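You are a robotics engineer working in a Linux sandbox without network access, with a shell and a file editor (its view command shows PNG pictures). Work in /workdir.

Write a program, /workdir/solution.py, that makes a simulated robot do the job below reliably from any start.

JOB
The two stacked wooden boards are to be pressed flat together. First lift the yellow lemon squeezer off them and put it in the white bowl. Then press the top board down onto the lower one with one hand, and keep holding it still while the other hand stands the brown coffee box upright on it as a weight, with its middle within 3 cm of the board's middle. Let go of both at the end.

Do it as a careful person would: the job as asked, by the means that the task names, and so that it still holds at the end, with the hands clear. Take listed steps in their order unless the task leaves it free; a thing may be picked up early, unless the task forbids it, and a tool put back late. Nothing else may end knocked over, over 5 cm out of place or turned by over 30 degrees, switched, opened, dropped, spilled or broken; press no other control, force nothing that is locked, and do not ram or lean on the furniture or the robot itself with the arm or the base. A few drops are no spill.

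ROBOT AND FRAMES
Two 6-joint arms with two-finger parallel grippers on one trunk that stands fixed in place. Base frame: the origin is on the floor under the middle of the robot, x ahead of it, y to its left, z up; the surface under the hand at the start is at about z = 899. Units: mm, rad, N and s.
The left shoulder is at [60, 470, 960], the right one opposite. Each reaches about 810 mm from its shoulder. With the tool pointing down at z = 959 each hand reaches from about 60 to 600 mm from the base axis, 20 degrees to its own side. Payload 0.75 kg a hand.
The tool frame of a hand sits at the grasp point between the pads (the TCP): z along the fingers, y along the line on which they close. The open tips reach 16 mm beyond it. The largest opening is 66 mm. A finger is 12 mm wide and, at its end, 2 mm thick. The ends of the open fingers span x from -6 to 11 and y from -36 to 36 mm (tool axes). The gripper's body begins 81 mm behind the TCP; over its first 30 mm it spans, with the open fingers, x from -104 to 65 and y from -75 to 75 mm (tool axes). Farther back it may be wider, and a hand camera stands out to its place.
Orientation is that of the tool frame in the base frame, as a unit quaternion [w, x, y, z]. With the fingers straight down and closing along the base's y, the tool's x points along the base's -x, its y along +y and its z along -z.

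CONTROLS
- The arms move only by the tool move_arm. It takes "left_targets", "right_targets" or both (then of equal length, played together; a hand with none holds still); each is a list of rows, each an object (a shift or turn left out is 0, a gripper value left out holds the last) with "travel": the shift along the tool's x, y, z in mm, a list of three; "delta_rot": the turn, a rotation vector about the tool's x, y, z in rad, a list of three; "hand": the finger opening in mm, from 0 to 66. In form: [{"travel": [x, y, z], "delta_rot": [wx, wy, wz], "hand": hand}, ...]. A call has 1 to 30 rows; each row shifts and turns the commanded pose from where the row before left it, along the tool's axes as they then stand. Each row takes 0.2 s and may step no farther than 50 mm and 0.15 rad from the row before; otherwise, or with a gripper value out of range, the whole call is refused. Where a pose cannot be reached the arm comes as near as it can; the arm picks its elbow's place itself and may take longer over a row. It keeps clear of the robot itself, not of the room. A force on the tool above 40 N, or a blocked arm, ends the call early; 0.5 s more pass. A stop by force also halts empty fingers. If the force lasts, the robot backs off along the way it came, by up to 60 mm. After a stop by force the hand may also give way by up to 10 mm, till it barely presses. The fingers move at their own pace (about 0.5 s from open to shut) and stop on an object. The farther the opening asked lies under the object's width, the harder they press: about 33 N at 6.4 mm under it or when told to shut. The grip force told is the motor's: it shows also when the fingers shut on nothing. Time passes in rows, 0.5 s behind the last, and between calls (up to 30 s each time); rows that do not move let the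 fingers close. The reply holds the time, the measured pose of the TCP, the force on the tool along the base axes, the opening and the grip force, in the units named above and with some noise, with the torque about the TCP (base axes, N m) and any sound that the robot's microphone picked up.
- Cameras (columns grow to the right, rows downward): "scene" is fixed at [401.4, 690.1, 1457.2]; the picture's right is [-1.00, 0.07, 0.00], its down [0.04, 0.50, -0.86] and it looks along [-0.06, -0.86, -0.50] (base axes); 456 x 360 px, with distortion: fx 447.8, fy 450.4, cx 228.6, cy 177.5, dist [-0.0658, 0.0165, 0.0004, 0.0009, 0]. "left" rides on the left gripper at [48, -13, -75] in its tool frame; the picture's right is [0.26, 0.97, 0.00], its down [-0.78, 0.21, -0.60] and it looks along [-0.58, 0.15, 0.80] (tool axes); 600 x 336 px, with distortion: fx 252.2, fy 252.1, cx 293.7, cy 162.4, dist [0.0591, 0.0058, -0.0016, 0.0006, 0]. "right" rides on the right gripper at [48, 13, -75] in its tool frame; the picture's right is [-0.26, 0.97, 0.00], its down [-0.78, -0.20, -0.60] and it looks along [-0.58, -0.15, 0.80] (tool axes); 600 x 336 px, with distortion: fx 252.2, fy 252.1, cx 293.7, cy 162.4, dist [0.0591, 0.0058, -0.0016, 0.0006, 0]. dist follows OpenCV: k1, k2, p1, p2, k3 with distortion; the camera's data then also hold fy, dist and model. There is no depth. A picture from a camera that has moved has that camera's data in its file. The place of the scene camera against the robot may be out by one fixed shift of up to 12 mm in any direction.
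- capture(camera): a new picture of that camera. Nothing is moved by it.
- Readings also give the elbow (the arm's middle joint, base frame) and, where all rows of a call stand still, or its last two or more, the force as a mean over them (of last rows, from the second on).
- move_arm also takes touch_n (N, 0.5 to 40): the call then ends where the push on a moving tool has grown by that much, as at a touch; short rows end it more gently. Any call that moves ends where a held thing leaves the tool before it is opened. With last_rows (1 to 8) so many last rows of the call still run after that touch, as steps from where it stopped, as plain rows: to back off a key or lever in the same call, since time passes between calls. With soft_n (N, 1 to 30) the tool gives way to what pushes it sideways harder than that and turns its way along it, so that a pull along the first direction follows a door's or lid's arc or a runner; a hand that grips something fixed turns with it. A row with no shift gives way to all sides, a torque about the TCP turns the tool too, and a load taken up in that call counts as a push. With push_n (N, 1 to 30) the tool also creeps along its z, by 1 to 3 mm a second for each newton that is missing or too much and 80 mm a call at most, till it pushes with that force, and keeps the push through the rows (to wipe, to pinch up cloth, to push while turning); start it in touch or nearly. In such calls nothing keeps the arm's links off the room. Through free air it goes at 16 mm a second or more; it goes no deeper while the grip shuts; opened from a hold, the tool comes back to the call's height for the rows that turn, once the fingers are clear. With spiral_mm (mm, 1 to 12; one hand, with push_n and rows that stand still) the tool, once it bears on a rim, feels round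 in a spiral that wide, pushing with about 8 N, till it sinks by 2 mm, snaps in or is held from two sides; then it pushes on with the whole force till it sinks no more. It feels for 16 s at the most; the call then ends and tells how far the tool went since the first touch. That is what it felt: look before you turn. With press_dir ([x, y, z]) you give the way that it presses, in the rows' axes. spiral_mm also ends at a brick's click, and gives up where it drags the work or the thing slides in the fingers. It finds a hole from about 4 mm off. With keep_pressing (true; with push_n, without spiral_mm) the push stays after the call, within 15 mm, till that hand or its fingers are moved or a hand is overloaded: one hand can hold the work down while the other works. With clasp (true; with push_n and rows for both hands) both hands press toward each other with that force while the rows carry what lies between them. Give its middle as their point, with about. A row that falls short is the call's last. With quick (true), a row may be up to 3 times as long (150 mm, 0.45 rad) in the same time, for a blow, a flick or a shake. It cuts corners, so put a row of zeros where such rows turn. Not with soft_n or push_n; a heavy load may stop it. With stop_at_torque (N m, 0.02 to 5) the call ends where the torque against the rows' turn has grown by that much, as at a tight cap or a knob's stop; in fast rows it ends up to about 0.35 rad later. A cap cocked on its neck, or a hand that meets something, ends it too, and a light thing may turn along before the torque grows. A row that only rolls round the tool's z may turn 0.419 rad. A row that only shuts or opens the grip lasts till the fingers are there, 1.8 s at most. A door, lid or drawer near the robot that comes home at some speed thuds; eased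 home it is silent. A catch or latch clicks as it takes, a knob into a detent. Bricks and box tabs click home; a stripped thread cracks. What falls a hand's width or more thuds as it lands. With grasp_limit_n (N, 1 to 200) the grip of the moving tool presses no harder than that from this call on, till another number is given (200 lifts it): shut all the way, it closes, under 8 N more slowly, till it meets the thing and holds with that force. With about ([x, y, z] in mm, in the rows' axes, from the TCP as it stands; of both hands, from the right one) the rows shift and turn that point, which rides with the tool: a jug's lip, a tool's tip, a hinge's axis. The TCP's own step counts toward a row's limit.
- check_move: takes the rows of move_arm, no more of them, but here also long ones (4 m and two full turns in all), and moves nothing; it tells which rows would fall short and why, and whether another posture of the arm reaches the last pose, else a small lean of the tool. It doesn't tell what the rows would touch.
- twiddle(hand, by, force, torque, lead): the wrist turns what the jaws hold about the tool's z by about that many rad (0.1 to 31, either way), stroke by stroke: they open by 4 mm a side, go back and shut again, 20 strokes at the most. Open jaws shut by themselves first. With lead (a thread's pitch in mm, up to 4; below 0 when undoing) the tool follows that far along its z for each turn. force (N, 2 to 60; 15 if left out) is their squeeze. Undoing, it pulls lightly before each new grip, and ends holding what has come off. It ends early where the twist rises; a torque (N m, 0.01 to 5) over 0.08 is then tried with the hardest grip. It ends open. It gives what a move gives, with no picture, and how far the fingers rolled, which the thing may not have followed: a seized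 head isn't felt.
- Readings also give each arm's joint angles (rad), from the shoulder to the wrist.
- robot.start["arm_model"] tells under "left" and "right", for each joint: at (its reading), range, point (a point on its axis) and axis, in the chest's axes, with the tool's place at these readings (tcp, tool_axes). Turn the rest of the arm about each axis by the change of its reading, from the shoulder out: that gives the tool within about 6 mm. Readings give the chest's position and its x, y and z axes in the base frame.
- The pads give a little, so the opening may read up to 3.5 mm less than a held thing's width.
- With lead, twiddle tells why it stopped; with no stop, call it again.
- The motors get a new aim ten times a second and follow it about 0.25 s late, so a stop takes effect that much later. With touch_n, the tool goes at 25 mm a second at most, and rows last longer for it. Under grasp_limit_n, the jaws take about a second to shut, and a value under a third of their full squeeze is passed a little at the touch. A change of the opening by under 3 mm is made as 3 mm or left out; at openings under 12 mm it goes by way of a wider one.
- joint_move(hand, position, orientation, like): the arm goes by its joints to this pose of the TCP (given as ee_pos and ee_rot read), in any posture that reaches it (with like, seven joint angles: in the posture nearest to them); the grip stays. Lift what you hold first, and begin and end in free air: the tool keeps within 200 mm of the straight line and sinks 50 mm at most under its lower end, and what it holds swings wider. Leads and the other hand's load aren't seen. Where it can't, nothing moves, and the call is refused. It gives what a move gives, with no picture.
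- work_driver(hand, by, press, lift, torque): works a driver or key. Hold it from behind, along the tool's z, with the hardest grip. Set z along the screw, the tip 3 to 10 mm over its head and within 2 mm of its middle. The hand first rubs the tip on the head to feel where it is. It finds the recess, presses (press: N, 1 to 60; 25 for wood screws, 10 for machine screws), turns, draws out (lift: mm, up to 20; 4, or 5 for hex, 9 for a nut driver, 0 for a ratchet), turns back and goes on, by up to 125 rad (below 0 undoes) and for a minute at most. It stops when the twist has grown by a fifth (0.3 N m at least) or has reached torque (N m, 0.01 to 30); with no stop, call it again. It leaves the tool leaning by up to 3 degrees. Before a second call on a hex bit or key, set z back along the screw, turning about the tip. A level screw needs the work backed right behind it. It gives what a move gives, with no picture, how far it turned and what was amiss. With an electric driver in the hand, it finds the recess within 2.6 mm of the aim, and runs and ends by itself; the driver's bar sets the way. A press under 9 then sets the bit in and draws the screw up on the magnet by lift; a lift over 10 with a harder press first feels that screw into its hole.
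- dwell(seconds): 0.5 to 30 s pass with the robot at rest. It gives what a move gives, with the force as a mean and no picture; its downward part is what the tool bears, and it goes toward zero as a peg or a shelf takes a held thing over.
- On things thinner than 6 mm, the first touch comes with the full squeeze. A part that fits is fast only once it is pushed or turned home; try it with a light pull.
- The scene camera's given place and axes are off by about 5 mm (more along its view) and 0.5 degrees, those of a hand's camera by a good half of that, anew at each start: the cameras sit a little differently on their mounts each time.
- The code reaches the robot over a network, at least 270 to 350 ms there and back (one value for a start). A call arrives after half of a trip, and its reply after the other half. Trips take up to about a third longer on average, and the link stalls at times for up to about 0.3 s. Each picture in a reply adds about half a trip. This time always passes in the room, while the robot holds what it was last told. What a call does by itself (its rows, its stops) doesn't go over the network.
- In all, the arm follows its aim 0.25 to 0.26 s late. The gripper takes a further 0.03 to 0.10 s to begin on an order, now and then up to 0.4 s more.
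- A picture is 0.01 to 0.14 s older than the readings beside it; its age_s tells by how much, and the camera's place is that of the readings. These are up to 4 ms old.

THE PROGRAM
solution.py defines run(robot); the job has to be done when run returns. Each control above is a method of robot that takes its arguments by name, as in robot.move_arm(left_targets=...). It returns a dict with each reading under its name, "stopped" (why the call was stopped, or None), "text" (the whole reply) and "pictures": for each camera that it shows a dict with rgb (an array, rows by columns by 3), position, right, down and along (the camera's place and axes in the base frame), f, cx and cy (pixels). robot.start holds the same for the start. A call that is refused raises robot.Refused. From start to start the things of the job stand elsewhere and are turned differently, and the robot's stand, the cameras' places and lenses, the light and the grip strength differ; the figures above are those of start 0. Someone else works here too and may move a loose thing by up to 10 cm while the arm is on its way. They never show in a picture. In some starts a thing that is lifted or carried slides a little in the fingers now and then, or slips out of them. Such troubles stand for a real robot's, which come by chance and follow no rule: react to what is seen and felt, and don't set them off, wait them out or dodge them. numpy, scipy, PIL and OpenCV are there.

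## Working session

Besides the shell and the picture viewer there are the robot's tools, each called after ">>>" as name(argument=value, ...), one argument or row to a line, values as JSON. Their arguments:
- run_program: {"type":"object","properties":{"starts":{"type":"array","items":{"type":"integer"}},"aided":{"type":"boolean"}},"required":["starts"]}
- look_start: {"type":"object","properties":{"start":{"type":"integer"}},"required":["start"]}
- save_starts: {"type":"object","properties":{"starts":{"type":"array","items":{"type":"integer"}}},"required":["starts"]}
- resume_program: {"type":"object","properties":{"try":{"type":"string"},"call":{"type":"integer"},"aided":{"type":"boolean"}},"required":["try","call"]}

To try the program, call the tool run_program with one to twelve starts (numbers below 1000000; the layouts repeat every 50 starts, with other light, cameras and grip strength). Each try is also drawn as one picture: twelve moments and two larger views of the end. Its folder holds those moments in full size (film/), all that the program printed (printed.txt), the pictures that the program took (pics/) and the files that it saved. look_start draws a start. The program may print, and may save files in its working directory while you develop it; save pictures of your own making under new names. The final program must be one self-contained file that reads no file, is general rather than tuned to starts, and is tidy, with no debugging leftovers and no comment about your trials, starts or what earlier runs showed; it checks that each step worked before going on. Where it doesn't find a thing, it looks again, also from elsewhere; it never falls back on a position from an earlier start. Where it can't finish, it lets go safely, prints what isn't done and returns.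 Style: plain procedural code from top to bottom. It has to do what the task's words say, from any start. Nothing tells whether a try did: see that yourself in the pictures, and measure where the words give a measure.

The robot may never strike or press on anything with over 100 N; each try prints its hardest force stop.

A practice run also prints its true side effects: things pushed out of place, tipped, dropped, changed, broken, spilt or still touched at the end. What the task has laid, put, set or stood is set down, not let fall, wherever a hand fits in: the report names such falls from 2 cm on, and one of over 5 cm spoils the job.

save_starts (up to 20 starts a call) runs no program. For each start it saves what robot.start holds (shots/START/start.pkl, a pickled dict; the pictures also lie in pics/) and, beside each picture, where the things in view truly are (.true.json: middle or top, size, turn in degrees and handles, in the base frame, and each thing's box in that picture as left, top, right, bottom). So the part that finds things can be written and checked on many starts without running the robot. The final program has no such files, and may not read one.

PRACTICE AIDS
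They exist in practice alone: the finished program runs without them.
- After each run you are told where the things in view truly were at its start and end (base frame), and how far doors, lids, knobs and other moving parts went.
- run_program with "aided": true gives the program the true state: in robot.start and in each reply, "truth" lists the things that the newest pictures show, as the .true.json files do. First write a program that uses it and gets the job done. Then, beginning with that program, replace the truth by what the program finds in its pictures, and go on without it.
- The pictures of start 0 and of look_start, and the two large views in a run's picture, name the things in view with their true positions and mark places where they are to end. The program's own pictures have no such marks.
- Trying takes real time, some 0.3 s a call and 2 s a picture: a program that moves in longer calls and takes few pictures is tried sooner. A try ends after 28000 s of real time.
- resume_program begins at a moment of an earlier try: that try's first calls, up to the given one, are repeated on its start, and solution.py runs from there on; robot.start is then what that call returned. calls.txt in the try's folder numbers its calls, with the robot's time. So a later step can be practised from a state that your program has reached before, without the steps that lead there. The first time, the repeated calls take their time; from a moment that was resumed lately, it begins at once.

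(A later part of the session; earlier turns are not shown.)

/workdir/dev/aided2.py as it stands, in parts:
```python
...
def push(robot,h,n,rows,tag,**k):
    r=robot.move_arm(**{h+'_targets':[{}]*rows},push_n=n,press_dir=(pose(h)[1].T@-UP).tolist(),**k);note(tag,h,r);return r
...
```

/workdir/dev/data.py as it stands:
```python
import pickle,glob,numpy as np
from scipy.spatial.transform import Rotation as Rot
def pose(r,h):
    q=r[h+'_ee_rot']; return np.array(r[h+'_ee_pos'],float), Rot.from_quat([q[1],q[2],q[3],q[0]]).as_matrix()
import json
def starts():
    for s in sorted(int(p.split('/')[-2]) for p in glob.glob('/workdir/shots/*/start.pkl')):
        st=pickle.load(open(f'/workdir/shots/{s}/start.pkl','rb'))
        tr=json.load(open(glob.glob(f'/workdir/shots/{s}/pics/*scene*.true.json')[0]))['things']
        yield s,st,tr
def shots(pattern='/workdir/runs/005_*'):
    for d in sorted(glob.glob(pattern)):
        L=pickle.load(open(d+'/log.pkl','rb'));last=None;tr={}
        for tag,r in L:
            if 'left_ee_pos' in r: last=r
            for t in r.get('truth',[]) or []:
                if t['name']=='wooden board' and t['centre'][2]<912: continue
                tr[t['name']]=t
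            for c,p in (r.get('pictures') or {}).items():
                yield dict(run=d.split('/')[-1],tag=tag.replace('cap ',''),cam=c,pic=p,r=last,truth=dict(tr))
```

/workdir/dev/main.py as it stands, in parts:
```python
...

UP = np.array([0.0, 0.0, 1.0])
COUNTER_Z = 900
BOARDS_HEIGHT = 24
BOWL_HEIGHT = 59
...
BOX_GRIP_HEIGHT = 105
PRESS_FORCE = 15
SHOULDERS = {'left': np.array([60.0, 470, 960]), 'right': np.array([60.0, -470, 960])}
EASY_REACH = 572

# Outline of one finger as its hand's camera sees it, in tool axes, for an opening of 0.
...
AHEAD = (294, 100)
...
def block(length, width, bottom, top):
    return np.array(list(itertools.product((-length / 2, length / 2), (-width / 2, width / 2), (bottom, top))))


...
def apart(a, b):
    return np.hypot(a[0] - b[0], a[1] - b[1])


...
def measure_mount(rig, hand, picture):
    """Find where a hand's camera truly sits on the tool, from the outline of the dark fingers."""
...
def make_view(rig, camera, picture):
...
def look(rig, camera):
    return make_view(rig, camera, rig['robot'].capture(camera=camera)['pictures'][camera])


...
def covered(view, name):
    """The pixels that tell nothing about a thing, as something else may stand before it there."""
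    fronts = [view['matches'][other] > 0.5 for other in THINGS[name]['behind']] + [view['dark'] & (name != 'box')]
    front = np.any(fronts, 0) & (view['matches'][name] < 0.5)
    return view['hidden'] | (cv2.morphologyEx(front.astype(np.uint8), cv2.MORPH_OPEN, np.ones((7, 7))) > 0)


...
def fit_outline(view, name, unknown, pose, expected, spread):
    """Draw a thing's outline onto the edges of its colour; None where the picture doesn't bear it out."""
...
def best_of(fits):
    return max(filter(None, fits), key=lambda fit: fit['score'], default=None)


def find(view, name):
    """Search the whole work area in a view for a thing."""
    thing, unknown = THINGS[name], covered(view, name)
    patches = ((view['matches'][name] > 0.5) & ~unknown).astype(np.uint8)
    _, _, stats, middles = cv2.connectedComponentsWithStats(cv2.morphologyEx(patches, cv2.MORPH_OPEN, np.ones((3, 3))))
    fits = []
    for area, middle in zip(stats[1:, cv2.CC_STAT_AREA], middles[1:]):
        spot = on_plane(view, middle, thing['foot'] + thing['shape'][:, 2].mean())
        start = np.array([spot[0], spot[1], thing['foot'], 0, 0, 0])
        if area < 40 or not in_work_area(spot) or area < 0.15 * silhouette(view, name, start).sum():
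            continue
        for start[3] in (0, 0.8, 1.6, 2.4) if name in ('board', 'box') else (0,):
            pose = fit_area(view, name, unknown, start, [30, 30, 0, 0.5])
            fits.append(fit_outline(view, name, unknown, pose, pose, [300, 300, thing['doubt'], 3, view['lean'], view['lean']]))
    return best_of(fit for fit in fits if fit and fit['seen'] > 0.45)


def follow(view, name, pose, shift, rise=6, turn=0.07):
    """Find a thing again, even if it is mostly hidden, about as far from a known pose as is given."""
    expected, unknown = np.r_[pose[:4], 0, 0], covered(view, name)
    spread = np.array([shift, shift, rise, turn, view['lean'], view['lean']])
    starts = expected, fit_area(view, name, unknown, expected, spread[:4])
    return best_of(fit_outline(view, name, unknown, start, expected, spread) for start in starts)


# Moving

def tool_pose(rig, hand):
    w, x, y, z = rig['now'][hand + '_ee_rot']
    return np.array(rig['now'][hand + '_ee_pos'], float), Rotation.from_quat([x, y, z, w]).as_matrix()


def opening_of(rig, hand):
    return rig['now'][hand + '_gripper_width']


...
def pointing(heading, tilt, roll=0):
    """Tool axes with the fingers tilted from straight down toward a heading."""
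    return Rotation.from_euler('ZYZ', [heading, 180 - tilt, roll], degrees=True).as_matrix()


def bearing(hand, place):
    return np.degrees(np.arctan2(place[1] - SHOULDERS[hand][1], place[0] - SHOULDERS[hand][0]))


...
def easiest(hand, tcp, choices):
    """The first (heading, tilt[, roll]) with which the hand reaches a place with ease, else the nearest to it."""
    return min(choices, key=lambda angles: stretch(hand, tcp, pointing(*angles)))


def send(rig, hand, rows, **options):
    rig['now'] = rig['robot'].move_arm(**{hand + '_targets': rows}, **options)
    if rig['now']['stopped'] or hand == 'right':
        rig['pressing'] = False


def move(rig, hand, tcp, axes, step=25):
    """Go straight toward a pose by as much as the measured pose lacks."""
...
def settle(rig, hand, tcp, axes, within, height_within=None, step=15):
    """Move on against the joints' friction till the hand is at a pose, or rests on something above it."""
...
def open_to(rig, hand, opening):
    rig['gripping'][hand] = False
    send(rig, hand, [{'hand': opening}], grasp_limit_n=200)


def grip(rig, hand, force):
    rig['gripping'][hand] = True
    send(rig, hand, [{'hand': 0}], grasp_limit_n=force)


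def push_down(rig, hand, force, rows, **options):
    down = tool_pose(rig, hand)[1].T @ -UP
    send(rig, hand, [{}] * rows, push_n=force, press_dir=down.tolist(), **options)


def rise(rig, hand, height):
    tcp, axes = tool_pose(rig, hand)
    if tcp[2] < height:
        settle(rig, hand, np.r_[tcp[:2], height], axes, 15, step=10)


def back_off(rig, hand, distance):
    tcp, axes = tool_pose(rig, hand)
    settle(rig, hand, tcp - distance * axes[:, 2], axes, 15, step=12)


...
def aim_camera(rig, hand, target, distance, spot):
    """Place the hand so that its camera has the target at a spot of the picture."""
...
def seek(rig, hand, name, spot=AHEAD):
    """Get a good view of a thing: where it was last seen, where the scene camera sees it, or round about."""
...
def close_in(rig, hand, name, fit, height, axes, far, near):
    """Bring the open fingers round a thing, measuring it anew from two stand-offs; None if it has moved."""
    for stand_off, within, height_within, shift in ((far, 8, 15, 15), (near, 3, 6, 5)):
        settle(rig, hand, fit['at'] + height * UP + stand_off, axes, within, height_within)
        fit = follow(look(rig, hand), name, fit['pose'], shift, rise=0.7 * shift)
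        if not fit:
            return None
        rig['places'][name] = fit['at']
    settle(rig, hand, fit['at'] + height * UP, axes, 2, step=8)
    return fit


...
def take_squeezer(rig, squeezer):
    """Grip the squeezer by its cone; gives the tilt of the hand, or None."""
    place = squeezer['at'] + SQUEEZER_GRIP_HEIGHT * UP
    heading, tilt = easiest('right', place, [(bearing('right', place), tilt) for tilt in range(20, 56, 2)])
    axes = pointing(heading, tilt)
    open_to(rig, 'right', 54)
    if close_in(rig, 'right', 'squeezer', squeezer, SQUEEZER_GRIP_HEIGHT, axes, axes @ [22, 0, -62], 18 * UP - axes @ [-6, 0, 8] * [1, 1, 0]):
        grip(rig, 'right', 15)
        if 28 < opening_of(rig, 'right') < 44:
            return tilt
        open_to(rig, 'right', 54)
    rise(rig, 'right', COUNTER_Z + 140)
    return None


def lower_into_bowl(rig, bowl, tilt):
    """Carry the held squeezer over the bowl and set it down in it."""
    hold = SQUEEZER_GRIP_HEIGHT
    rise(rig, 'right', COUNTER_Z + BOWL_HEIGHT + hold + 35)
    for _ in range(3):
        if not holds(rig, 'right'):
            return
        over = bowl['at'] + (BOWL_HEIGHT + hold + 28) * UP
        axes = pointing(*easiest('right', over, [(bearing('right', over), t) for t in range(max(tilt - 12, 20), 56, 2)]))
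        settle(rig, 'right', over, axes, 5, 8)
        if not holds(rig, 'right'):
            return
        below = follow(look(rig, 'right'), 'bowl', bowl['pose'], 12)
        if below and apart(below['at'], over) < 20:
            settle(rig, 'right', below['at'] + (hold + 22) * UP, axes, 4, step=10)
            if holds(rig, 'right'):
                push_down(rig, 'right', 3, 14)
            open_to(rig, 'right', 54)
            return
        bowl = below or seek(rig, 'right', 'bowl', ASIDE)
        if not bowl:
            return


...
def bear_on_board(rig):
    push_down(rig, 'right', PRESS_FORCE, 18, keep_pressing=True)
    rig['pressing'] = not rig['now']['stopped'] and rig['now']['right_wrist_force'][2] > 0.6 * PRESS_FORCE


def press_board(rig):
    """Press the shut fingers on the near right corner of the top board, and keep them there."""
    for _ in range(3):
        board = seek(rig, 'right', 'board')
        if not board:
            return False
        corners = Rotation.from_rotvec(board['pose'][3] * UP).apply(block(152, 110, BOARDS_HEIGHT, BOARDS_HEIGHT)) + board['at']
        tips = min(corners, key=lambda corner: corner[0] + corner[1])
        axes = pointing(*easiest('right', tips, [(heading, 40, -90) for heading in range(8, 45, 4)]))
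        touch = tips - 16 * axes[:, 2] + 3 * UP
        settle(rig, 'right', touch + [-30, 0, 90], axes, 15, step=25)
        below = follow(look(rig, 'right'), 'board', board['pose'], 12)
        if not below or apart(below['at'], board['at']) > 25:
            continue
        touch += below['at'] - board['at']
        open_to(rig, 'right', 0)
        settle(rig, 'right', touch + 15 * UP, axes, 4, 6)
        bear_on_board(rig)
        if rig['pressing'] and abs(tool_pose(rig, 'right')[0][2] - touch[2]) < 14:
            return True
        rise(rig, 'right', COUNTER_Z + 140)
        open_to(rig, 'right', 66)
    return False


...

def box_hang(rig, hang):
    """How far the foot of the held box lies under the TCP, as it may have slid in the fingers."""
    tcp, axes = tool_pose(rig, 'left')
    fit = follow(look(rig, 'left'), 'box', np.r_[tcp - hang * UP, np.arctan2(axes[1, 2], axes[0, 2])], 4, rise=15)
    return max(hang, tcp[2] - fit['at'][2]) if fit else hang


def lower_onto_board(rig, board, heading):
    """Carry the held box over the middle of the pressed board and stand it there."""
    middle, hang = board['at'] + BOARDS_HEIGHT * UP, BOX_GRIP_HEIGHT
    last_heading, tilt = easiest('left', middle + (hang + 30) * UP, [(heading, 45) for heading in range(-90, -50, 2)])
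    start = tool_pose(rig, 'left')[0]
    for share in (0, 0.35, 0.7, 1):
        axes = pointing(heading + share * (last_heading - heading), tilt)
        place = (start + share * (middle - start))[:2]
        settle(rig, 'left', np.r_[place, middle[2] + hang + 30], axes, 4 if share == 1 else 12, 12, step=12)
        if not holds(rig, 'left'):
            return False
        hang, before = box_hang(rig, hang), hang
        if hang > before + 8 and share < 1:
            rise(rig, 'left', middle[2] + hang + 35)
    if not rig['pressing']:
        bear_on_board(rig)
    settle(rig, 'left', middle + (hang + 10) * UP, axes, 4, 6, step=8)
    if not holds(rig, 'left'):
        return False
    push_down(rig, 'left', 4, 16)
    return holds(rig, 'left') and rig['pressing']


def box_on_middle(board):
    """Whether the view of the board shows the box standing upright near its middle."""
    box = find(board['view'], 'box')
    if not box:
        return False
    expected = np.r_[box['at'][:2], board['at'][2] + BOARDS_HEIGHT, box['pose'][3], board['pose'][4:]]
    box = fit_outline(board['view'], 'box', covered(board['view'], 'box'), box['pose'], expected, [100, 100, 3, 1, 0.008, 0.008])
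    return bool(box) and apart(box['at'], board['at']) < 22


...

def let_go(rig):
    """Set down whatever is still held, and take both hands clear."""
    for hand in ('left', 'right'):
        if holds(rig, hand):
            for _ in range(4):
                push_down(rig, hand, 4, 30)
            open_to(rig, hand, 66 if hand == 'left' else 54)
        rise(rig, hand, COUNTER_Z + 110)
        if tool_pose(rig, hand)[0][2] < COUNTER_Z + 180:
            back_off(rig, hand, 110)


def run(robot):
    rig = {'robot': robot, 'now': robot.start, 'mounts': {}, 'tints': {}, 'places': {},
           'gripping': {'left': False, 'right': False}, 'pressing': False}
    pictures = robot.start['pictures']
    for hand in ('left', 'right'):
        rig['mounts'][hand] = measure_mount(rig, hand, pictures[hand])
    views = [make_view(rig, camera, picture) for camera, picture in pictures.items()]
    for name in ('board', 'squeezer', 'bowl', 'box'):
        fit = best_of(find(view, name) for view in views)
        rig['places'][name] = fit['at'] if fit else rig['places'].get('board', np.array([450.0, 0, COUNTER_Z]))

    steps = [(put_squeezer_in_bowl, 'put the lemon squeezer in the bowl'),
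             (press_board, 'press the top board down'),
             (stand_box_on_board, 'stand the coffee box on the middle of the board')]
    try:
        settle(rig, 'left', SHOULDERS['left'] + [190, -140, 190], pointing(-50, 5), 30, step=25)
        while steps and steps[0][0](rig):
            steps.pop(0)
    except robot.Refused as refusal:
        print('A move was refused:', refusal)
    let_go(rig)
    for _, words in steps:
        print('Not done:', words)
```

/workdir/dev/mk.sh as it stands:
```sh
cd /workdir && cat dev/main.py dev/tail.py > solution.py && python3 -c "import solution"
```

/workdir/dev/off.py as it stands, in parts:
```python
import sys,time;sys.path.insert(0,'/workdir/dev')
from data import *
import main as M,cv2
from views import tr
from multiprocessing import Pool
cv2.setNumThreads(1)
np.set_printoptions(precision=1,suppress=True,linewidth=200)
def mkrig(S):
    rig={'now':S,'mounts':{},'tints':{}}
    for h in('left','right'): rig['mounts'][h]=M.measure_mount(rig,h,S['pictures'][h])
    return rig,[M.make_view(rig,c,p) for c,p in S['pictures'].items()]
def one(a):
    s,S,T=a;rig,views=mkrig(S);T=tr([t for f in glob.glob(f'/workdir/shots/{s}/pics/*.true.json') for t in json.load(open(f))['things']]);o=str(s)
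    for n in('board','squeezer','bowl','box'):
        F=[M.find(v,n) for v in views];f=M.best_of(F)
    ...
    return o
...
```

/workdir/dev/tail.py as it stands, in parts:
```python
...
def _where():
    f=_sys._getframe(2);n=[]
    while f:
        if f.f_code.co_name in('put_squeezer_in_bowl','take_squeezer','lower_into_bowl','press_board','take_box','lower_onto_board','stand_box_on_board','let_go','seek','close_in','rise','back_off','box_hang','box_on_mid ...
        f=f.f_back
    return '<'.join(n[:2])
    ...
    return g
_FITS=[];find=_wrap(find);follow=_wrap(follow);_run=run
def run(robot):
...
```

```bash
cd /workdir && cat > dev/refit.py <<'EOF'
import sys,glob,pickle,numpy as np
sys.path.insert(0,'dev')
import main as M
def replay(run):
    L=pickle.load(open(run+'/log.pkl','rb'))
    rig={'now':L[0][1],'mounts':{},'tints':{}}
    P=L[0][1]['pictures']
    for h in('left','right'): rig['mounts'][h]=M.measure_mount(rig,h,P[h])
    for c,p in P.items(): M.make_view(rig,c,p)
    for i,(w,r) in enumerate(L):
        if w.startswith('cap'):
            (c,p),=r['pictures'].items()
            yield i,w,c,rig,p,r
        elif i: rig['now']=r
def top(r,name='wooden board'):
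    b=[t for t in r.get('truth',[]) if t['name']==name and t['centre'][2]>912]
    return np.array(b[0]['centre']) if b else None
if __name__=='__main__':
    V=[(6,.04),(6,.08),(15,.04),(15,.08),(30,.1)]
    E={v:[] for v in V}
    for run in sorted(glob.glob('runs/00[78]*')):
        for i,w,c,rig,p,r in replay(run):
            if c!='left' or 'stand_box_on_board:559' not in w: continue
            view=M.make_view(rig,c,p);f=M.find(view,'board');t=top(r)
            s=''
            for z,l in V:
                g=M.fit_outline(view,'board',M.covered(view,'board'),f['pose'],np.r_[f['pose'][:2],900,f['pose'][3],0,0],[300,300,z,3,l,l])
                e=g['at']-[t[0],t[1],900];E[(z,l)].append(e)
                s+=' | %4.0f %4.0f %4.0f L%4.1f %4.1f'%(*e,*np.degrees(g['pose'][4:]))
            print(run[-8:],i,s)
    for v in V:
        e=np.array(E[v]);print(v,e.mean(0).round(1),e.std(0).round(1),np.hypot(e[:,0],e[:,1]).max().round(1))
EOF
export OMP_NUM_THREADS=1 OPENBLAS_NUM_THREADS=1; python3 dev/refit.py; grep -h "box_hang" -A1 runs/00[78]*/trace.txt | grep follow | awk 'NR%4==0' | cut -c1-150
```

```text
_start10 34  |   -8   -8    2 L-4.0  1.0 |   -8   -6    1 L-4.4  1.1 |   -7   -9    4 L-3.8  1.3 |   -7   -7    2 L-4.3  1.4 |   -7   -7    2 L-4.3  1.4
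_start10 61  |  -15  -14    2 L-2.8  0.1 |  -15  -10    0 L-3.7  0.0 |  -13  -15    4 L-2.5  0.4 |  -15  -10    1 L-3.6  0.2 |  -15  -10    0 L-3.8  0.0
7_start7 36  |  -10    2    3 L-2.5  0.6 |   -3    6    1 L-3.5  1.9 |  -14    1    9 L-1.5  0.4 |   -5    5    2 L-3.2  1.6 |   -1    7   -0 L-3.8  2.2
7_start7 38  |   -6   -0    0 L-2.4  1.3 |   -0    6   -0 L-3.5  2.5 |   -6   -1    1 L-2.3  1.3 |   -0    6   -0 L-3.5  2.5 |    1    7   -1 L-3.8  2.7
7_start7 63  |   -8   -1    1 L-2.2  0.6 |   -7   -0   -0 L-2.5  0.8 |   -8   -1    1 L-2.1  0.7 |   -7   -0   -0 L-2.5  0.8 |   -7   -0   -0 L-2.6  0.7
8_start0 52  |  -14  -11   -1 L 0.2 -0.6 |  -14  -11   -1 L 0.2 -0.7 |  -14  -11   -2 L 0.1 -0.7 |  -15  -11   -2 L 0.0 -1.0 |  -16  -11   -3 L-0.0 -1.1
8_start0 77  |  -18  -13   -2 L 0.3 -1.3 |  -21  -14   -2 L 0.5 -1.8 |  -19  -12   -3 L 0.1 -1.4 |  -23  -12   -5 L-0.1 -2.3 |  -26  -10   -7 L-0.4 -2.8
8_start1 51  |   -3    4   -5 L 1.5  0.8 |   -2    3   -4 L 1.7  1.0 |   -5    5   -8 L 1.0  0.3 |   -4    5   -7 L 1.2  0.5 |   -5    5   -7 L 1.2  0.3
8_start1 80  |   -5    3   -5 L 1.8  0.3 |   -4    1   -3 L 2.2  0.5 |   -8    6   -9 L 1.0 -0.4 |   -8    4   -8 L 1.4 -0.4 |  -10    5  -10 L 1.0 -0.9
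8_start2 34  |   -5   -2   -5 L 1.8  0.6 |   -4   -3   -4 L 2.1  0.9 |   -7   -0   -7 L 1.4  0.1 |   -6   -1   -6 L 1.6  0.3 |   -7   -1   -7 L 1.6  0.2
8_start2 61  |  -10   -4   -4 L 2.2 -0.3 |  -10   -7   -3 L 2.9 -0.3 |  -13   -1   -8 L 1.5 -1.0 |  -15   -4   -7 L 1.9 -1.3 |  -18   -2  -10 L 1.6 -2.0
8_start2 63  |  -10   -4   -4 L 2.1 -0.4 |  -10   -7   -3 L 2.8 -0.3 |  -14   -2   -7 L 1.6 -1.2 |  -14   -4   -7 L 2.0 -1.3 |  -16   -3   -9 L 1.6 -1.7
8_start3 51  |   -6   -4   -3 L 1.7 -0.7 |   -7   -5   -2 L 1.9 -0.9 |   -8   -3   -6 L 1.2 -1.1 |   -9   -4   -6 L 1.4 -1.3 |  -10   -3   -7 L 1.3 -1.5
8_start3 78  |  -10   -5   -3 L 1.8 -1.5 |  -13   -9   -3 L 2.5 -2.1 |  -12   -4   -5 L 1.5 -2.0 |  -15   -6   -6 L 1.9 -2.7 |  -17   -5   -8 L 1.5 -3.2
8_start4 38  |   -3    0   -3 L 1.3  1.0 |   -2   -1   -2 L 1.4  1.3 |   -5    2   -6 L 0.8  0.6 |   -3    1   -5 L 1.1  0.9 |   -3    1   -5 L 1.0  0.9
8_start4 67  |   -9    1   -3 L 1.1  0.1 |   -9    0   -2 L 1.4  0.1 |  -11    3   -5 L 0.7 -0.5 |  -12    2   -5 L 0.9 -0.6 |  -13    3   -6 L 0.6 -0.9
8_start4 69  |   -6   -0   -4 L 1.3  0.4 |   -5   -2   -3 L 1.7  0.7 |   -9    2   -7 L 0.6 -0.2 |   -9    1   -7 L 0.9 -0.2 |  -11    2   -8 L 0.6 -0.6
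8_start4 71  |  -10    0   -2 L 0.7  1.0 |   -9    0   -1 L 0.8  1.2 |  -10    1   -6 L 0.3  0.7 |   -9    1   -4 L 0.5  1.0 |   -9    1   -6 L 0.3  0.9
8_start4 73  |   -7    0   -4 L 1.2  0.3 |   -5   -1   -3 L 1.5  0.6 |  -10    2   -7 L 0.6 -0.3 |  -10    2   -7 L 0.8 -0.4 |  -11    3   -8 L 0.4 -0.7
8_start5 35  |   -1    2   -3 L 2.0  0.6 |   -0    1   -2 L 2.3  0.7 |   -2    3   -6 L 1.7  0.2 |   -2    1   -4 L 2.0  0.4 |   -2    2   -5 L 2.0  0.3
8_start5 63  |   -7    2   -4 L 2.0 -0.4 |   -8    1   -3 L 2.4 -0.6 |  -10    4   -7 L 1.4 -1.0 |  -11    3   -7 L 1.7 -1.3 |  -13    4   -8 L 1.4 -1.8
8_start8 35  |  -10   -9    0 L-0.2 -2.1 |  -11   -9   -1 L-0.3 -2.5 |  -10   -9   -0 L-0.2 -2.1 |  -12   -8   -2 L-0.4 -2.7 |  -13   -8   -3 L-0.5 -2.9
8_start8 62  |  -14  -14    0 L 0.4 -2.7 |  -18  -14   -1 L 0.4 -3.6 |  -13  -13    1 L 0.3 -2.6 |  -19  -13   -3 L 0.1 -4.0 |  -21  -12   -5 L-0.2 -4.4
8_start9 34  |    9   -2   -0 L 0.7 -2.8 |    7   -3   -2 L 0.8 -3.4 |    9   -2   -1 L 0.7 -2.9 |    6   -3   -3 L 0.7 -3.7 |    5   -3   -3 L 0.7 -3.8
8_start9 62  |    8   -5    0 L 1.4 -3.4 |    4   -5   -1 L 1.4 -4.2 |    8   -5    0 L 1.4 -3.3 |    3   -5   -3 L 1.2 -4.5 |    2   -5   -4 L 1.1 -4.9
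(6, 0.04) [-7.1 -3.3 -1.9] [6.  5.3 2.4] 22.5
(6, 0.08) [-7.  -3.6 -1.8] [6.3 5.5 1.3] 25.2
(15, 0.04) [-8.4 -2.4 -3.2] [6.2 5.9 4.5] 22.6
(15, 0.08) [-8.9 -2.3 -3.9] [6.7 5.5 2.9] 26.1
(30, 0.1) [-9.8 -1.6 -5. ] [7.4 5.6 3.3] 27.7
54     follow box at [435  46 956] yaw -86 lean [-3.8  1.4] seen 0.24 score 0.37 shift [-1.5  3.3 -0.4] err [ 1  1 14]
57     follow box at [435 -50 954] yaw -79 lean [-3.2  2.4] seen 0.25 score 0.47 shift [-0.3 -0.5  0.5] err [1 1 8]
70     follow box at [432  43 955] yaw -85 lean [-0.7 -4.6] seen 0.25 score 0.42 shift [0.7 0.3 1.1] err [ 2 -2  3]
73     follow box at [439   4 948] yaw -90 lean [ 0.8 -1. ] seen 0.28 score 0.50 shift [ 0.8 -2.3  0.6] err [ 2  3 -2]
53     follow box at [439  48 949] yaw -91 lean [0.4 0.6] seen 0.27 score 0.49 shift [ 0.9 -1.8  1.2] err [ 0 -1 -3]
71     follow box at [490  48 944] yaw -89 lean [-0.8 -0.4] seen 0.24 score 0.48 shift [ 1.8 -0.2 -6.6] err [ 2  0 -2]
60     follow box at [440  48 961] yaw -88 lean [-0.3 -1.4] seen 0.27 score 0.49 shift [ 1.7 -3.2  1.6] err [2 0 0]
53     follow box at [495  54 950] yaw -90 lean [0.9 0.8] seen 0.18 score 0.31 shift [ 0.6 -0.2 -0. ] err [ 0  1 -5]
53     follow box at [480  43 964] yaw -88 lean [-0.  -3.2] seen 0.15 score 0.30 shift [-0.5 -1.9  2.2] err [ 0 -2  2]
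53     follow box None
```

```bash
cd /workdir && cat > dev/refit2.py <<'EOF'
import sys,glob,pickle,numpy as np
sys.path.insert(0,'dev')
import main as M
from refit import top
from scipy.spatial.transform import Rotation
def unyaw(f,yaw):
    d=(yaw-f['pose'][3]+np.pi/2)%np.pi-np.pi/2
    p=f['view']['pivot']
    return p+Rotation.from_rotvec([0,0,d]).apply(f['at']-p),np.degrees(d)
E={}
for run in sorted(sum([glob.glob(a) for a in sys.argv[1:]],[])):
    L=pickle.load(open(run+'/log.pkl','rb'));F=pickle.load(open(run+'/fits.pkl','rb'))
    rig={'now':L[0][1],'mounts':{},'tints':{}}
    P=L[0][1]['pictures']
    for h in('left','right'): rig['mounts'][h]=M.measure_mount(rig,h,P[h])
    V={c:M.make_view(rig,c,p) for c,p in P.items()}
    sc=M.find(V['scene'],'board');t=top(L[0][1]);e={'scene':sc['at'][:2]-t[:2]};ys=[np.degrees(sc['pose'][3]+np.pi/2)%180-90]
    for i,fn,name,a,k,pose in F:
        if name!='board' or i==0 or pose is None: continue
        w,r=L[i];(c,p),=r['pictures'].items()
        key=c[0]+('far' if fn=='find' else 'near')
        if key in e: continue
        rig['now']=[x for ww,x in L[:i] if not ww.startswith('cap')][-1]
        f={'pose':pose,'at':pose[:3],'view':M.make_view(rig,c,p)};t=top(r)
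        e[key]=pose[:2]-t[:2];u,d=unyaw(f,sc['pose'][3]);e[key+'Y']=u[:2]-t[:2];ys.append(d)
    e['mix']=(e['lfarY']+e['rnearY'])/2
    e['mix0']=(e['lfar']+e['rnear'])/2
    e['mix3']=(e['lfar']+e['rnear']+e['scene'])/3
    print(run[-8:],' '.join('%s(%3.0f %3.0f)'%(k,*v) for k,v in e.items()),np.round(ys,1))
    for k,v in e.items(): E.setdefault(k,[]).append(v)
for k,v in E.items():
    v=np.array(v);print(k,v.mean(0).round(1),v.std(0).round(1),np.hypot(*v.T).max().round(1))
EOF
export OMP_NUM_THREADS=1 OPENBLAS_NUM_THREADS=1; python3 dev/refit2.py 'runs/00[78]*'
```

```text
_start10 scene( -5  -3) rfar(  4  -9) rfarY(  3  -7) rnear( 11 -16) rnearY(  8  -9) lfar( -8  -8) lfarY(-11 -10) mix( -1  -9) mix0(  1 -12) mix3( -1  -9) [ 0.6  0.7  3.2 -1.2]
7_start7 scene( 13  32) rfar( -0   6) rfarY(  2   4) rnear(-12  18) rnearY( -8  11) lfar(-10   3) lfarY(-16   0) mix(-12   6) mix0(-11  10) mix3( -3  18) [ 0.2 -1.2 -3.6 -2.2]
8_start0 scene( -1  23) rfar(  8  -7) rfarY(  3  -2) rnear(  2   1) rnearY(  0   3) lfar(-13 -11) lfarY( -5  -7) mix( -2  -2) mix0( -6  -5) mix3( -4   4) [-0.3  2.5  1.3  3.8]
8_start1 scene( -7  -9) rfar(  2   5) rfarY(  2   5) rnear( -1   3) rnearY( -1   3) lfar( -3   4) lfarY(  0   6) mix( -0   4) mix0( -2   4) mix3( -4  -1) [-0.1  0.4  0.   1.3]
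8_start2 scene( -4  -9) rfar(  1   4) rfarY(  2   3) rnear( -4   5) rnearY( -3   4) lfar( -5  -2) lfarY( -3  -1) mix( -3   2) mix0( -4   2) mix3( -4  -2) [-0.1 -0.4 -0.7  0.9]
8_start3 scene( -4  10) rfar( -5   8) rfarY( -1   4) rnear( -6   9) rnearY( -4   4) lfar( -6  -4) lfarY( -0  -0) mix( -2   2) mix0( -6   2) mix3( -5   5) [ 0.  -1.8 -2.2  2.5]
8_start4 scene( -2  10) rfar( -1   2) rfarY( -2   2) rnear( -5   5) rnearY( -5   5) lfar( -3   0) lfarY( -1   1) mix( -3   3) mix0( -4   3) mix3( -3   5) [-1.1  0.  -0.2  1. ]
8_start5 scene(  4  -2) rfar( -5   2) rfarY( -2  -2) rnear( -2  -2) rnearY( -2  -2) lfar( -1   2) lfarY( -1   2) mix( -1  -0) mix0( -1  -0) mix3(  0  -1) [-0.1 -1.3 -0.2  0.1]
8_start8 scene( -1  -1) rfar(  7  -5) rfarY(  4  -2) rnear(  3  -2) rnearY(  2   1) lfar(-10  -9) lfarY( -2  -5) mix( -0  -2) mix0( -3  -5) mix3( -2  -4) [0.5 1.5 1.4 2.9]
8_start9 scene( -5  -9) rfar( 12 -13) rfarY(  7  -6) rnear( 13 -14) rnearY( 10  -7) lfar(  9  -2) lfarY(  1  -7) mix(  5  -7) mix0( 11  -8) mix3(  6  -9) [ 0.1  2.9  3.3 -3.3]
scene [-1.2  4.3] [ 5.6 13.7] 34.9
rfar [ 2.4 -0.9] [5.3 6.9] 17.9
rfarY [ 1.8 -0. ] [2.5 4.1] 8.8
rnear [-0.   0.8] [7.  9.5] 21.5
rnearY [-0.2  1.3] [5.1 5.7] 13.7
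lfar [-5.  -2.8] [6.  4.9] 17.3
lfarY [-3.8 -2. ] [5.3 4.5] 16.4
mix [-2.  -0.3] [4.  4.6] 13.3
mix0 [-2.5 -1. ] [5.5 6.3] 15.1
mix3 [-2.1  0.8] [3.1 7.4] 17.9
```

```bash
cd /workdir && cat >> dev/refit2.py <<'EOF'
EOF
python3 - <<'EOF'
import re
s=open('/workdir/dev/refit2.py').read()
s=s.replace("e[key]=pose[:2]-t[:2];","U[key]=(pose[:2]-f['view']['eye'][:2])/np.linalg.norm(pose[:2]-f['view']['eye'][:2]);e[key]=pose[:2]-t[:2];")
s=s.replace("E={}\n","E={};U={}\ndef fuse(e,ks,w):\n    W=[np.outer(U[k],U[k])+w*np.eye(2) for k in ks]\n    return np.linalg.solve(sum(W),sum(a@e[k] for a,k in zip(W,ks)))\n")
s=s.replace("    e['mix']=","    e['Fn.1']=fuse(e,['lfar','rnear'],.1);e['Fn.3']=fuse(e,['lfar','rnear'],.3);e['Ff.1']=fuse(e,['lfar','rfar'],.1);e['Ff.3']=fuse(e,['lfar','rfar'],.3);e['mixf']=(e['lfar']+e['rfar'])/2\n    e['mix']=")
s=s.replace("for k,v in e.items()),np","for k,v in e.items() if k[0]=='F'),np")
open('/workdir/dev/refit2.py','w').write(s)
EOF
export OMP_NUM_THREADS=1 OPENBLAS_NUM_THREADS=1; python3 dev/refit2.py 'runs/00[78]*'
```

```text
_start10 Fn.1(  2  -4) Fn.3(  2  -6) Ff.1( -1  -4) Ff.3( -1  -5) [ 0.6  0.7  3.2 -1.2]
7_start7 Fn.1( -4   7) Fn.3( -6   8) Ff.1( -2   7) Ff.3( -3   6) [ 0.2 -1.2 -3.6 -2.2]
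8_start0 Fn.1(  2  -3) Fn.3( -0  -3) Ff.1(  3  -3) Ff.3(  1  -4) [-0.3  2.5  1.3  3.8]
8_start1 Fn.1( -2   4) Fn.3( -2   4) Ff.1(  1   6) Ff.3(  1   6) [-0.1  0.4  0.   1.3]
8_start2 Fn.1( -1   1) Fn.3( -2   1) Ff.1(  2   2) Ff.3(  1   2) [-0.1 -0.4 -0.7  0.9]
8_start3 Fn.1( -1   0) Fn.3( -2   1) Ff.1(  0   1) Ff.3( -1   2) [ 0.  -1.8 -2.2  2.5]
8_start4 Fn.1( -2   1) Fn.3( -3   1) Ff.1( -1   1) Ff.3( -2   1) [-1.1  0.  -0.2  1. ]
8_start5 Fn.1( -3  -0) Fn.3( -2  -0) Ff.1( -3   0) Ff.3( -3   0) [-0.1 -1.3 -0.2  0.1]
8_start8 Fn.1(  2  -2) Fn.3(  0  -3) Ff.1(  2  -2) Ff.3(  1  -3) [0.5 1.5 1.4 2.9]
8_start9 Fn.1(  7  -5) Fn.3(  8  -6) Ff.1(  7  -5) Ff.3(  8  -6) [ 0.1  2.9  3.3 -3.3]
scene [-1.2  4.3] [ 5.6 13.7] 34.9
rfar [ 2.4 -0.9] [5.3 6.9] 17.9
rfarY [ 1.8 -0. ] [2.5 4.1] 8.8
rnear [-0.   0.8] [7.  9.5] 21.5
rnearY [-0.2  1.3] [5.1 5.7] 13.7
lfar [-5.  -2.8] [6.  4.9] 17.3
lfarY [-3.8 -2. ] [5.3 4.5] 16.4
Fn.1 [0.1 0.1] [3.2 3.5] 8.8
Fn.3 [-0.6 -0.2] [3.6 4.1] 10.1
Ff.1 [0.8 0.3] [2.7 3.8] 8.5
Ff.3 [ 0.2 -0.2] [3.  4.1] 9.7
mixf [-1.3 -1.8] [4.3 5.3] 13.3
mix [-2.  -0.3] [4.  4.6] 13.3
mix0 [-2.5 -1. ] [5.5 6.3] 15.1
mix3 [-2.1  0.8] [3.1 7.4] 17.9
```

```bash
cd /workdir && cp dev/main.py dev/main_v1.py && python3 - <<'EOF'
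p='/workdir/dev/main.py'
s=open(p).read()
def rep(a,b):
    global s
    assert s.count(a)==1,(s.count(a),a)
    s=s.replace(a,b)
rep("""PRESS_FORCE = 15
""","""PRESS_FORCE = 15
# A soft arm that presses straight down creeps outward, so the press leans back against that.
PRESS_WAY = np.array([-0.14, -0.14, -0.98])
""")
rep("if fit and fit['seen'] > 0.45)","if fit and fit['seen'] > 0.45 and fit['score'] > 0.58)")
rep("""    return best_of(fit_outline(view, name, unknown, start, expected, spread) for start in starts)
""","""    return best_of(fit_outline(view, name, unknown, start, expected, spread) for start in starts)


def crossing(*fits):
    \"\"\"One place from the fits of several cameras, each of which tells its distance better than its direction.\"\"\"
    sights = [(fit['at'] - fit['view']['eye']) * LEVEL for fit in fits]
    weights = [np.outer(sight, sight) / (sight @ sight) + 0.1 * np.eye(3) for sight in sights]
    return np.linalg.solve(sum(weights), sum(weight @ fit['at'] for weight, fit in zip(weights, fits)))
""")
rep("""UP = np.array([0.0, 0.0, 1.0])
""","""UP = np.array([0.0, 0.0, 1.0])
LEVEL = np.array([1.0, 1.0, 0.0])
""")
rep("axes @ [-6, 0, 8] * [1, 1, 0]","axes @ [-6, 0, 8] * LEVEL")
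rep("""    if rig['now']['stopped'] or hand == 'right':
        rig['pressing'] = False
""","""    stopped = rig['now']['stopped']
    if stopped and 'left the tool' in stopped:
        rig['gripping'][hand] = False
    if stopped or hand == 'right':
        rig['pressing'] = False
""")
rep("""def push_down(rig, hand, force, rows, **options):
    down = tool_pose(rig, hand)[1].T @ -UP
    send(rig, hand, [{}] * rows, push_n=force, press_dir=down.tolist(), **options)
""","""def push(rig, hand, way, force, rows, **options):
    send(rig, hand, [{}] * rows, push_n=force, press_dir=(tool_pose(rig, hand)[1].T @ way).tolist(), **options)
""")
rep("push_down(rig, 'right', 3, 14)","push(rig, 'right', -UP, 3, 14)")
rep("push_down(rig, 'right', PRESS_FORCE, 18,","push(rig, 'right', PRESS_WAY, PRESS_FORCE, 18,")
rep("push_down(rig, 'left', 4, 16)","push(rig, 'left', -UP, 4, 16)")
rep("push_down(rig, hand, 4, 30)","push(rig, hand, -UP, 4, 30)")
rep("""        settle(rig, hand, fit['at'] + height * UP + stand_off, axes, within, height_within)
        fit = follow(look(rig, hand), name, fit['pose'], shift, rise=0.7 * shift)
        if not fit:
            return None
        rig['places'][name] = fit['at']
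""","""        for _ in range(3):
            aimed = fit['at']
            settle(rig, hand, aimed + height * UP + stand_off, axes, within, height_within)
            fit = follow(look(rig, hand), name, fit['pose'], shift, rise=0.7 * shift)
            if not fit:
                return None
            rig['places'][name] = fit['at']
            if apart(fit['at'], aimed) < shift + 3:
                break
""")
a=s.index("def press_board(rig):");b=s.index("def box_hang(")
s=s[:a]+'''def ease_off_board(rig):
    tcp, axes = tool_pose(rig, 'right')
    if tcp[2] < COUNTER_Z + 70:
        move(rig, 'right', tcp - 65 * PRESS_WAY, axes, step=10)
    rise(rig, 'right', COUNTER_Z + 110)


def pressing_spot(board):
    """A spot near the near right corner of the board, which leaves its middle free."""
    corners = Rotation.from_rotvec(board['pose'][3] * UP).apply(block(152, 110, BOARDS_HEIGHT, BOARDS_HEIGHT)) + board['at']
    return min(corners, key=lambda corner: corner[0] + corner[1])


def press_board(rig):
    """Press the shut fingers on the top board, and keep them there."""
    for _ in range(3):
        ease_off_board(rig)
        board = seek(rig, 'right', 'board')
        if not board:
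            return False
        spot = pressing_spot(board)
        axes = pointing(*easiest('right', spot, [(heading, 40, -90) for heading in range(8, 45, 4)]))
        from_tips = 3 * UP - 16 * axes[:, 2]
        settle(rig, 'right', spot + from_tips + [-30, 0, 90], axes, 15, step=25)
        board = follow(look(rig, 'right'), 'board', board['pose'], 12)
        if not board or apart(pressing_spot(board), spot) > 30:
            continue
        touch = pressing_spot(board) + from_tips
        open_to(rig, 'right', 0)
        settle(rig, 'right', touch + 15 * UP, axes, 4, 6)
        bear_on_board(rig)
        if rig['pressing'] and abs(tool_pose(rig, 'right')[0][2] - touch[2]) < 14:
            rig['pressed'] = board
            return True
    return False


def take_box(rig, box):
    """Grip the box across its thickness, high up; gives the heading and tilt of the hand, or None."""
    square = (np.degrees(box['pose'][3]) + 150) % 180 - 150
    inward = np.sign(bearing('left', box['at']) - square)
    choices = [(square + inward * skew, tilt) for skew, tilt in ((0, 45), (4, 45), (4, 52), (8, 52), (8, 60), (12, 60))]
    angles = easiest('left', box['at'] + BOX_GRIP_HEIGHT * UP, choices)
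    axes = pointing(*angles)
    if close_in(rig, 'left', 'box', box, BOX_GRIP_HEIGHT, axes, axes @ [32, 0, -115], axes @ [0, 0, -60]):
        grip(rig, 'left', 20)
        if 44 < opening_of(rig, 'left') < 54:
            return angles
        open_to(rig, 'left', 66)
    back_off(rig, 'left', 110)
    return None


'''+s[b:]
rep('''def lower_onto_board(rig, board, heading):
    """Carry the held box over the middle of the pressed board and stand it there."""
    middle, hang = board['at'] + BOARDS_HEIGHT * UP, BOX_GRIP_HEIGHT
    last_heading, tilt = easiest('left', middle + (hang + 30) * UP, [(heading, 45) for heading in range(-90, -50, 2)])
''','''def lower_onto_board(rig, board, heading, tilt):
    """Carry the held box over the middle of the pressed board and stand it there."""
    middle, hang = np.r_[crossing(board, rig['pressed'])[:2], board['at'][2] + BOARDS_HEIGHT], BOX_GRIP_HEIGHT
    last_heading, _ = easiest('left', middle + (hang + 30) * UP, [(turned, tilt) for turned in range(-90, -50, 2)])
''')
a=s.index("def box_on_middle(");b=s.index("def let_go(")
s=s[:a]+'''def box_on_middle(rig, board):
    """Whether a new look shows the box standing upright near the middle of the board."""
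    aim_camera(rig, 'left', board['at'] + BOARDS_HEIGHT * UP, 370, AHEAD)
    view = look(rig, 'left')
    board, box = follow(view, 'board', board['pose'], 10), find(view, 'box')
    if not board or not box:
        return False
    expected = np.r_[box['at'][:2], board['at'][2] + BOARDS_HEIGHT, box['pose'][3], board['pose'][4:]]
    box = fit_outline(view, 'box', covered(view, 'box'), box['pose'], expected, [100, 100, 3, 1, 0.008, 0.008])
    return bool(box) and apart(box['at'], board['at']) < 24


def stand_box_on_board(rig):
    board = seek(rig, 'left', 'board')
    if not board or (apart(board['at'], rig['pressed']['at']) > 50 and not press_board(rig)):
        return False
    for _ in range(6):
        box = seek(rig, 'left', 'box')
        if not box:
            return False
        angles = take_box(rig, box)
        if angles:
            set_down = lower_onto_board(rig, board, *angles)
            rig['places']['box'] = tool_pose(rig, 'left')[0]
            open_to(rig, 'left', 66)
            back_off(rig, 'left', 110)
            if set_down and box_on_middle(rig, board):
                return True
    return False


'''+s[b:]
rep("""            open_to(rig, hand, 66 if hand == 'left' else 54)
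        rise(rig, hand, COUNTER_Z + 110)
        if tool_pose""","""            open_to(rig, hand, 66 if hand == 'left' else 54)
    ease_off_board(rig)
    for hand in ('left', 'right'):
        if tool_pose""")
rep("'pressing': False}","'pressing': False, 'pressed': None}")
open(p,'w').write(s)
t=open('/workdir/dev/tail.py').read()
t=t.replace("'right_box','free_squeezer'","'right_box','free_squeezer','ease_off_board'")
t=t.replace("_FITS=[];","""_fo=fit_outline
def fit_outline(view,name,*a):
    fit=_fo(view,name,*a)
    if _sys._getframe(1).f_code.co_name=='box_on_middle':
        b=_sys._getframe(1).f_locals['board'];_TXT.append('     CHECK measured %s true %s'%(fit and np.round(fit['at']-b['at'])[:2],np.array(_TR['box']['centre'][:2])-_TR['board']['centre'][:2] if _TR else ''))
    return fit
_FITS=[];""")
open('/workdir/dev/tail.py','w').write(t)
EOF
sh dev/mk.sh; export OMP_NUM_THREADS=1 OPENBLAS_NUM_THREADS=1; python3 dev/off.py 2>&1 | tail -12
```

```text
58  board srl 4 0.82  squeezer srl 19 0.91  bowl sr- 13 0.94  box s-l 20 0.96
59  board srl 10 0.93  squeezer srl 13 0.94  bowl sr- 21 0.93  box s-l 13 0.83
60  board srl 5 0.80  squeezer s-l 6 0.98  bowl -r- 14 0.96  box s-l 7 0.88
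61  board srl 10 0.86  squeezer s-- 5 0.91  bowl sr- 14 0.96  box s-l 9 0.94
62  board s-l 11 0.81  squeezer s-- 4 0.93  bowl sr- 16 0.96  box s-l 3 0.95
63  board srl 23 0.86  squeezer s-- 19 0.95  bowl sr- 15 0.96  box s-l 5 0.96
64  board srl 3 0.88  squeezer s-- 4 0.94  bowl sr- 17 0.97  box s-l 11 0.91
65  board s-l 13 0.80  squeezer sr- 20 0.83  bowl sr- 20 0.93  box s-l 9 0.96
66  board sr- 7 0.88  squeezer s-- 5 0.91  bowl sr- 16 0.93  box s-l 4 0.93
67  board srl 18 0.92  squeezer sr- 20 0.90  bowl sr- 7 0.92  box s-l 9 0.78
68  board srl 18 0.78  squeezer s-- 7 0.93  bowl sr- 13 0.91  box s-l 17 0.95
69  board srl 6 0.91  squeezer s-- 10 0.95  bowl sr- 22 0.86  box s-l 17 0.87
```

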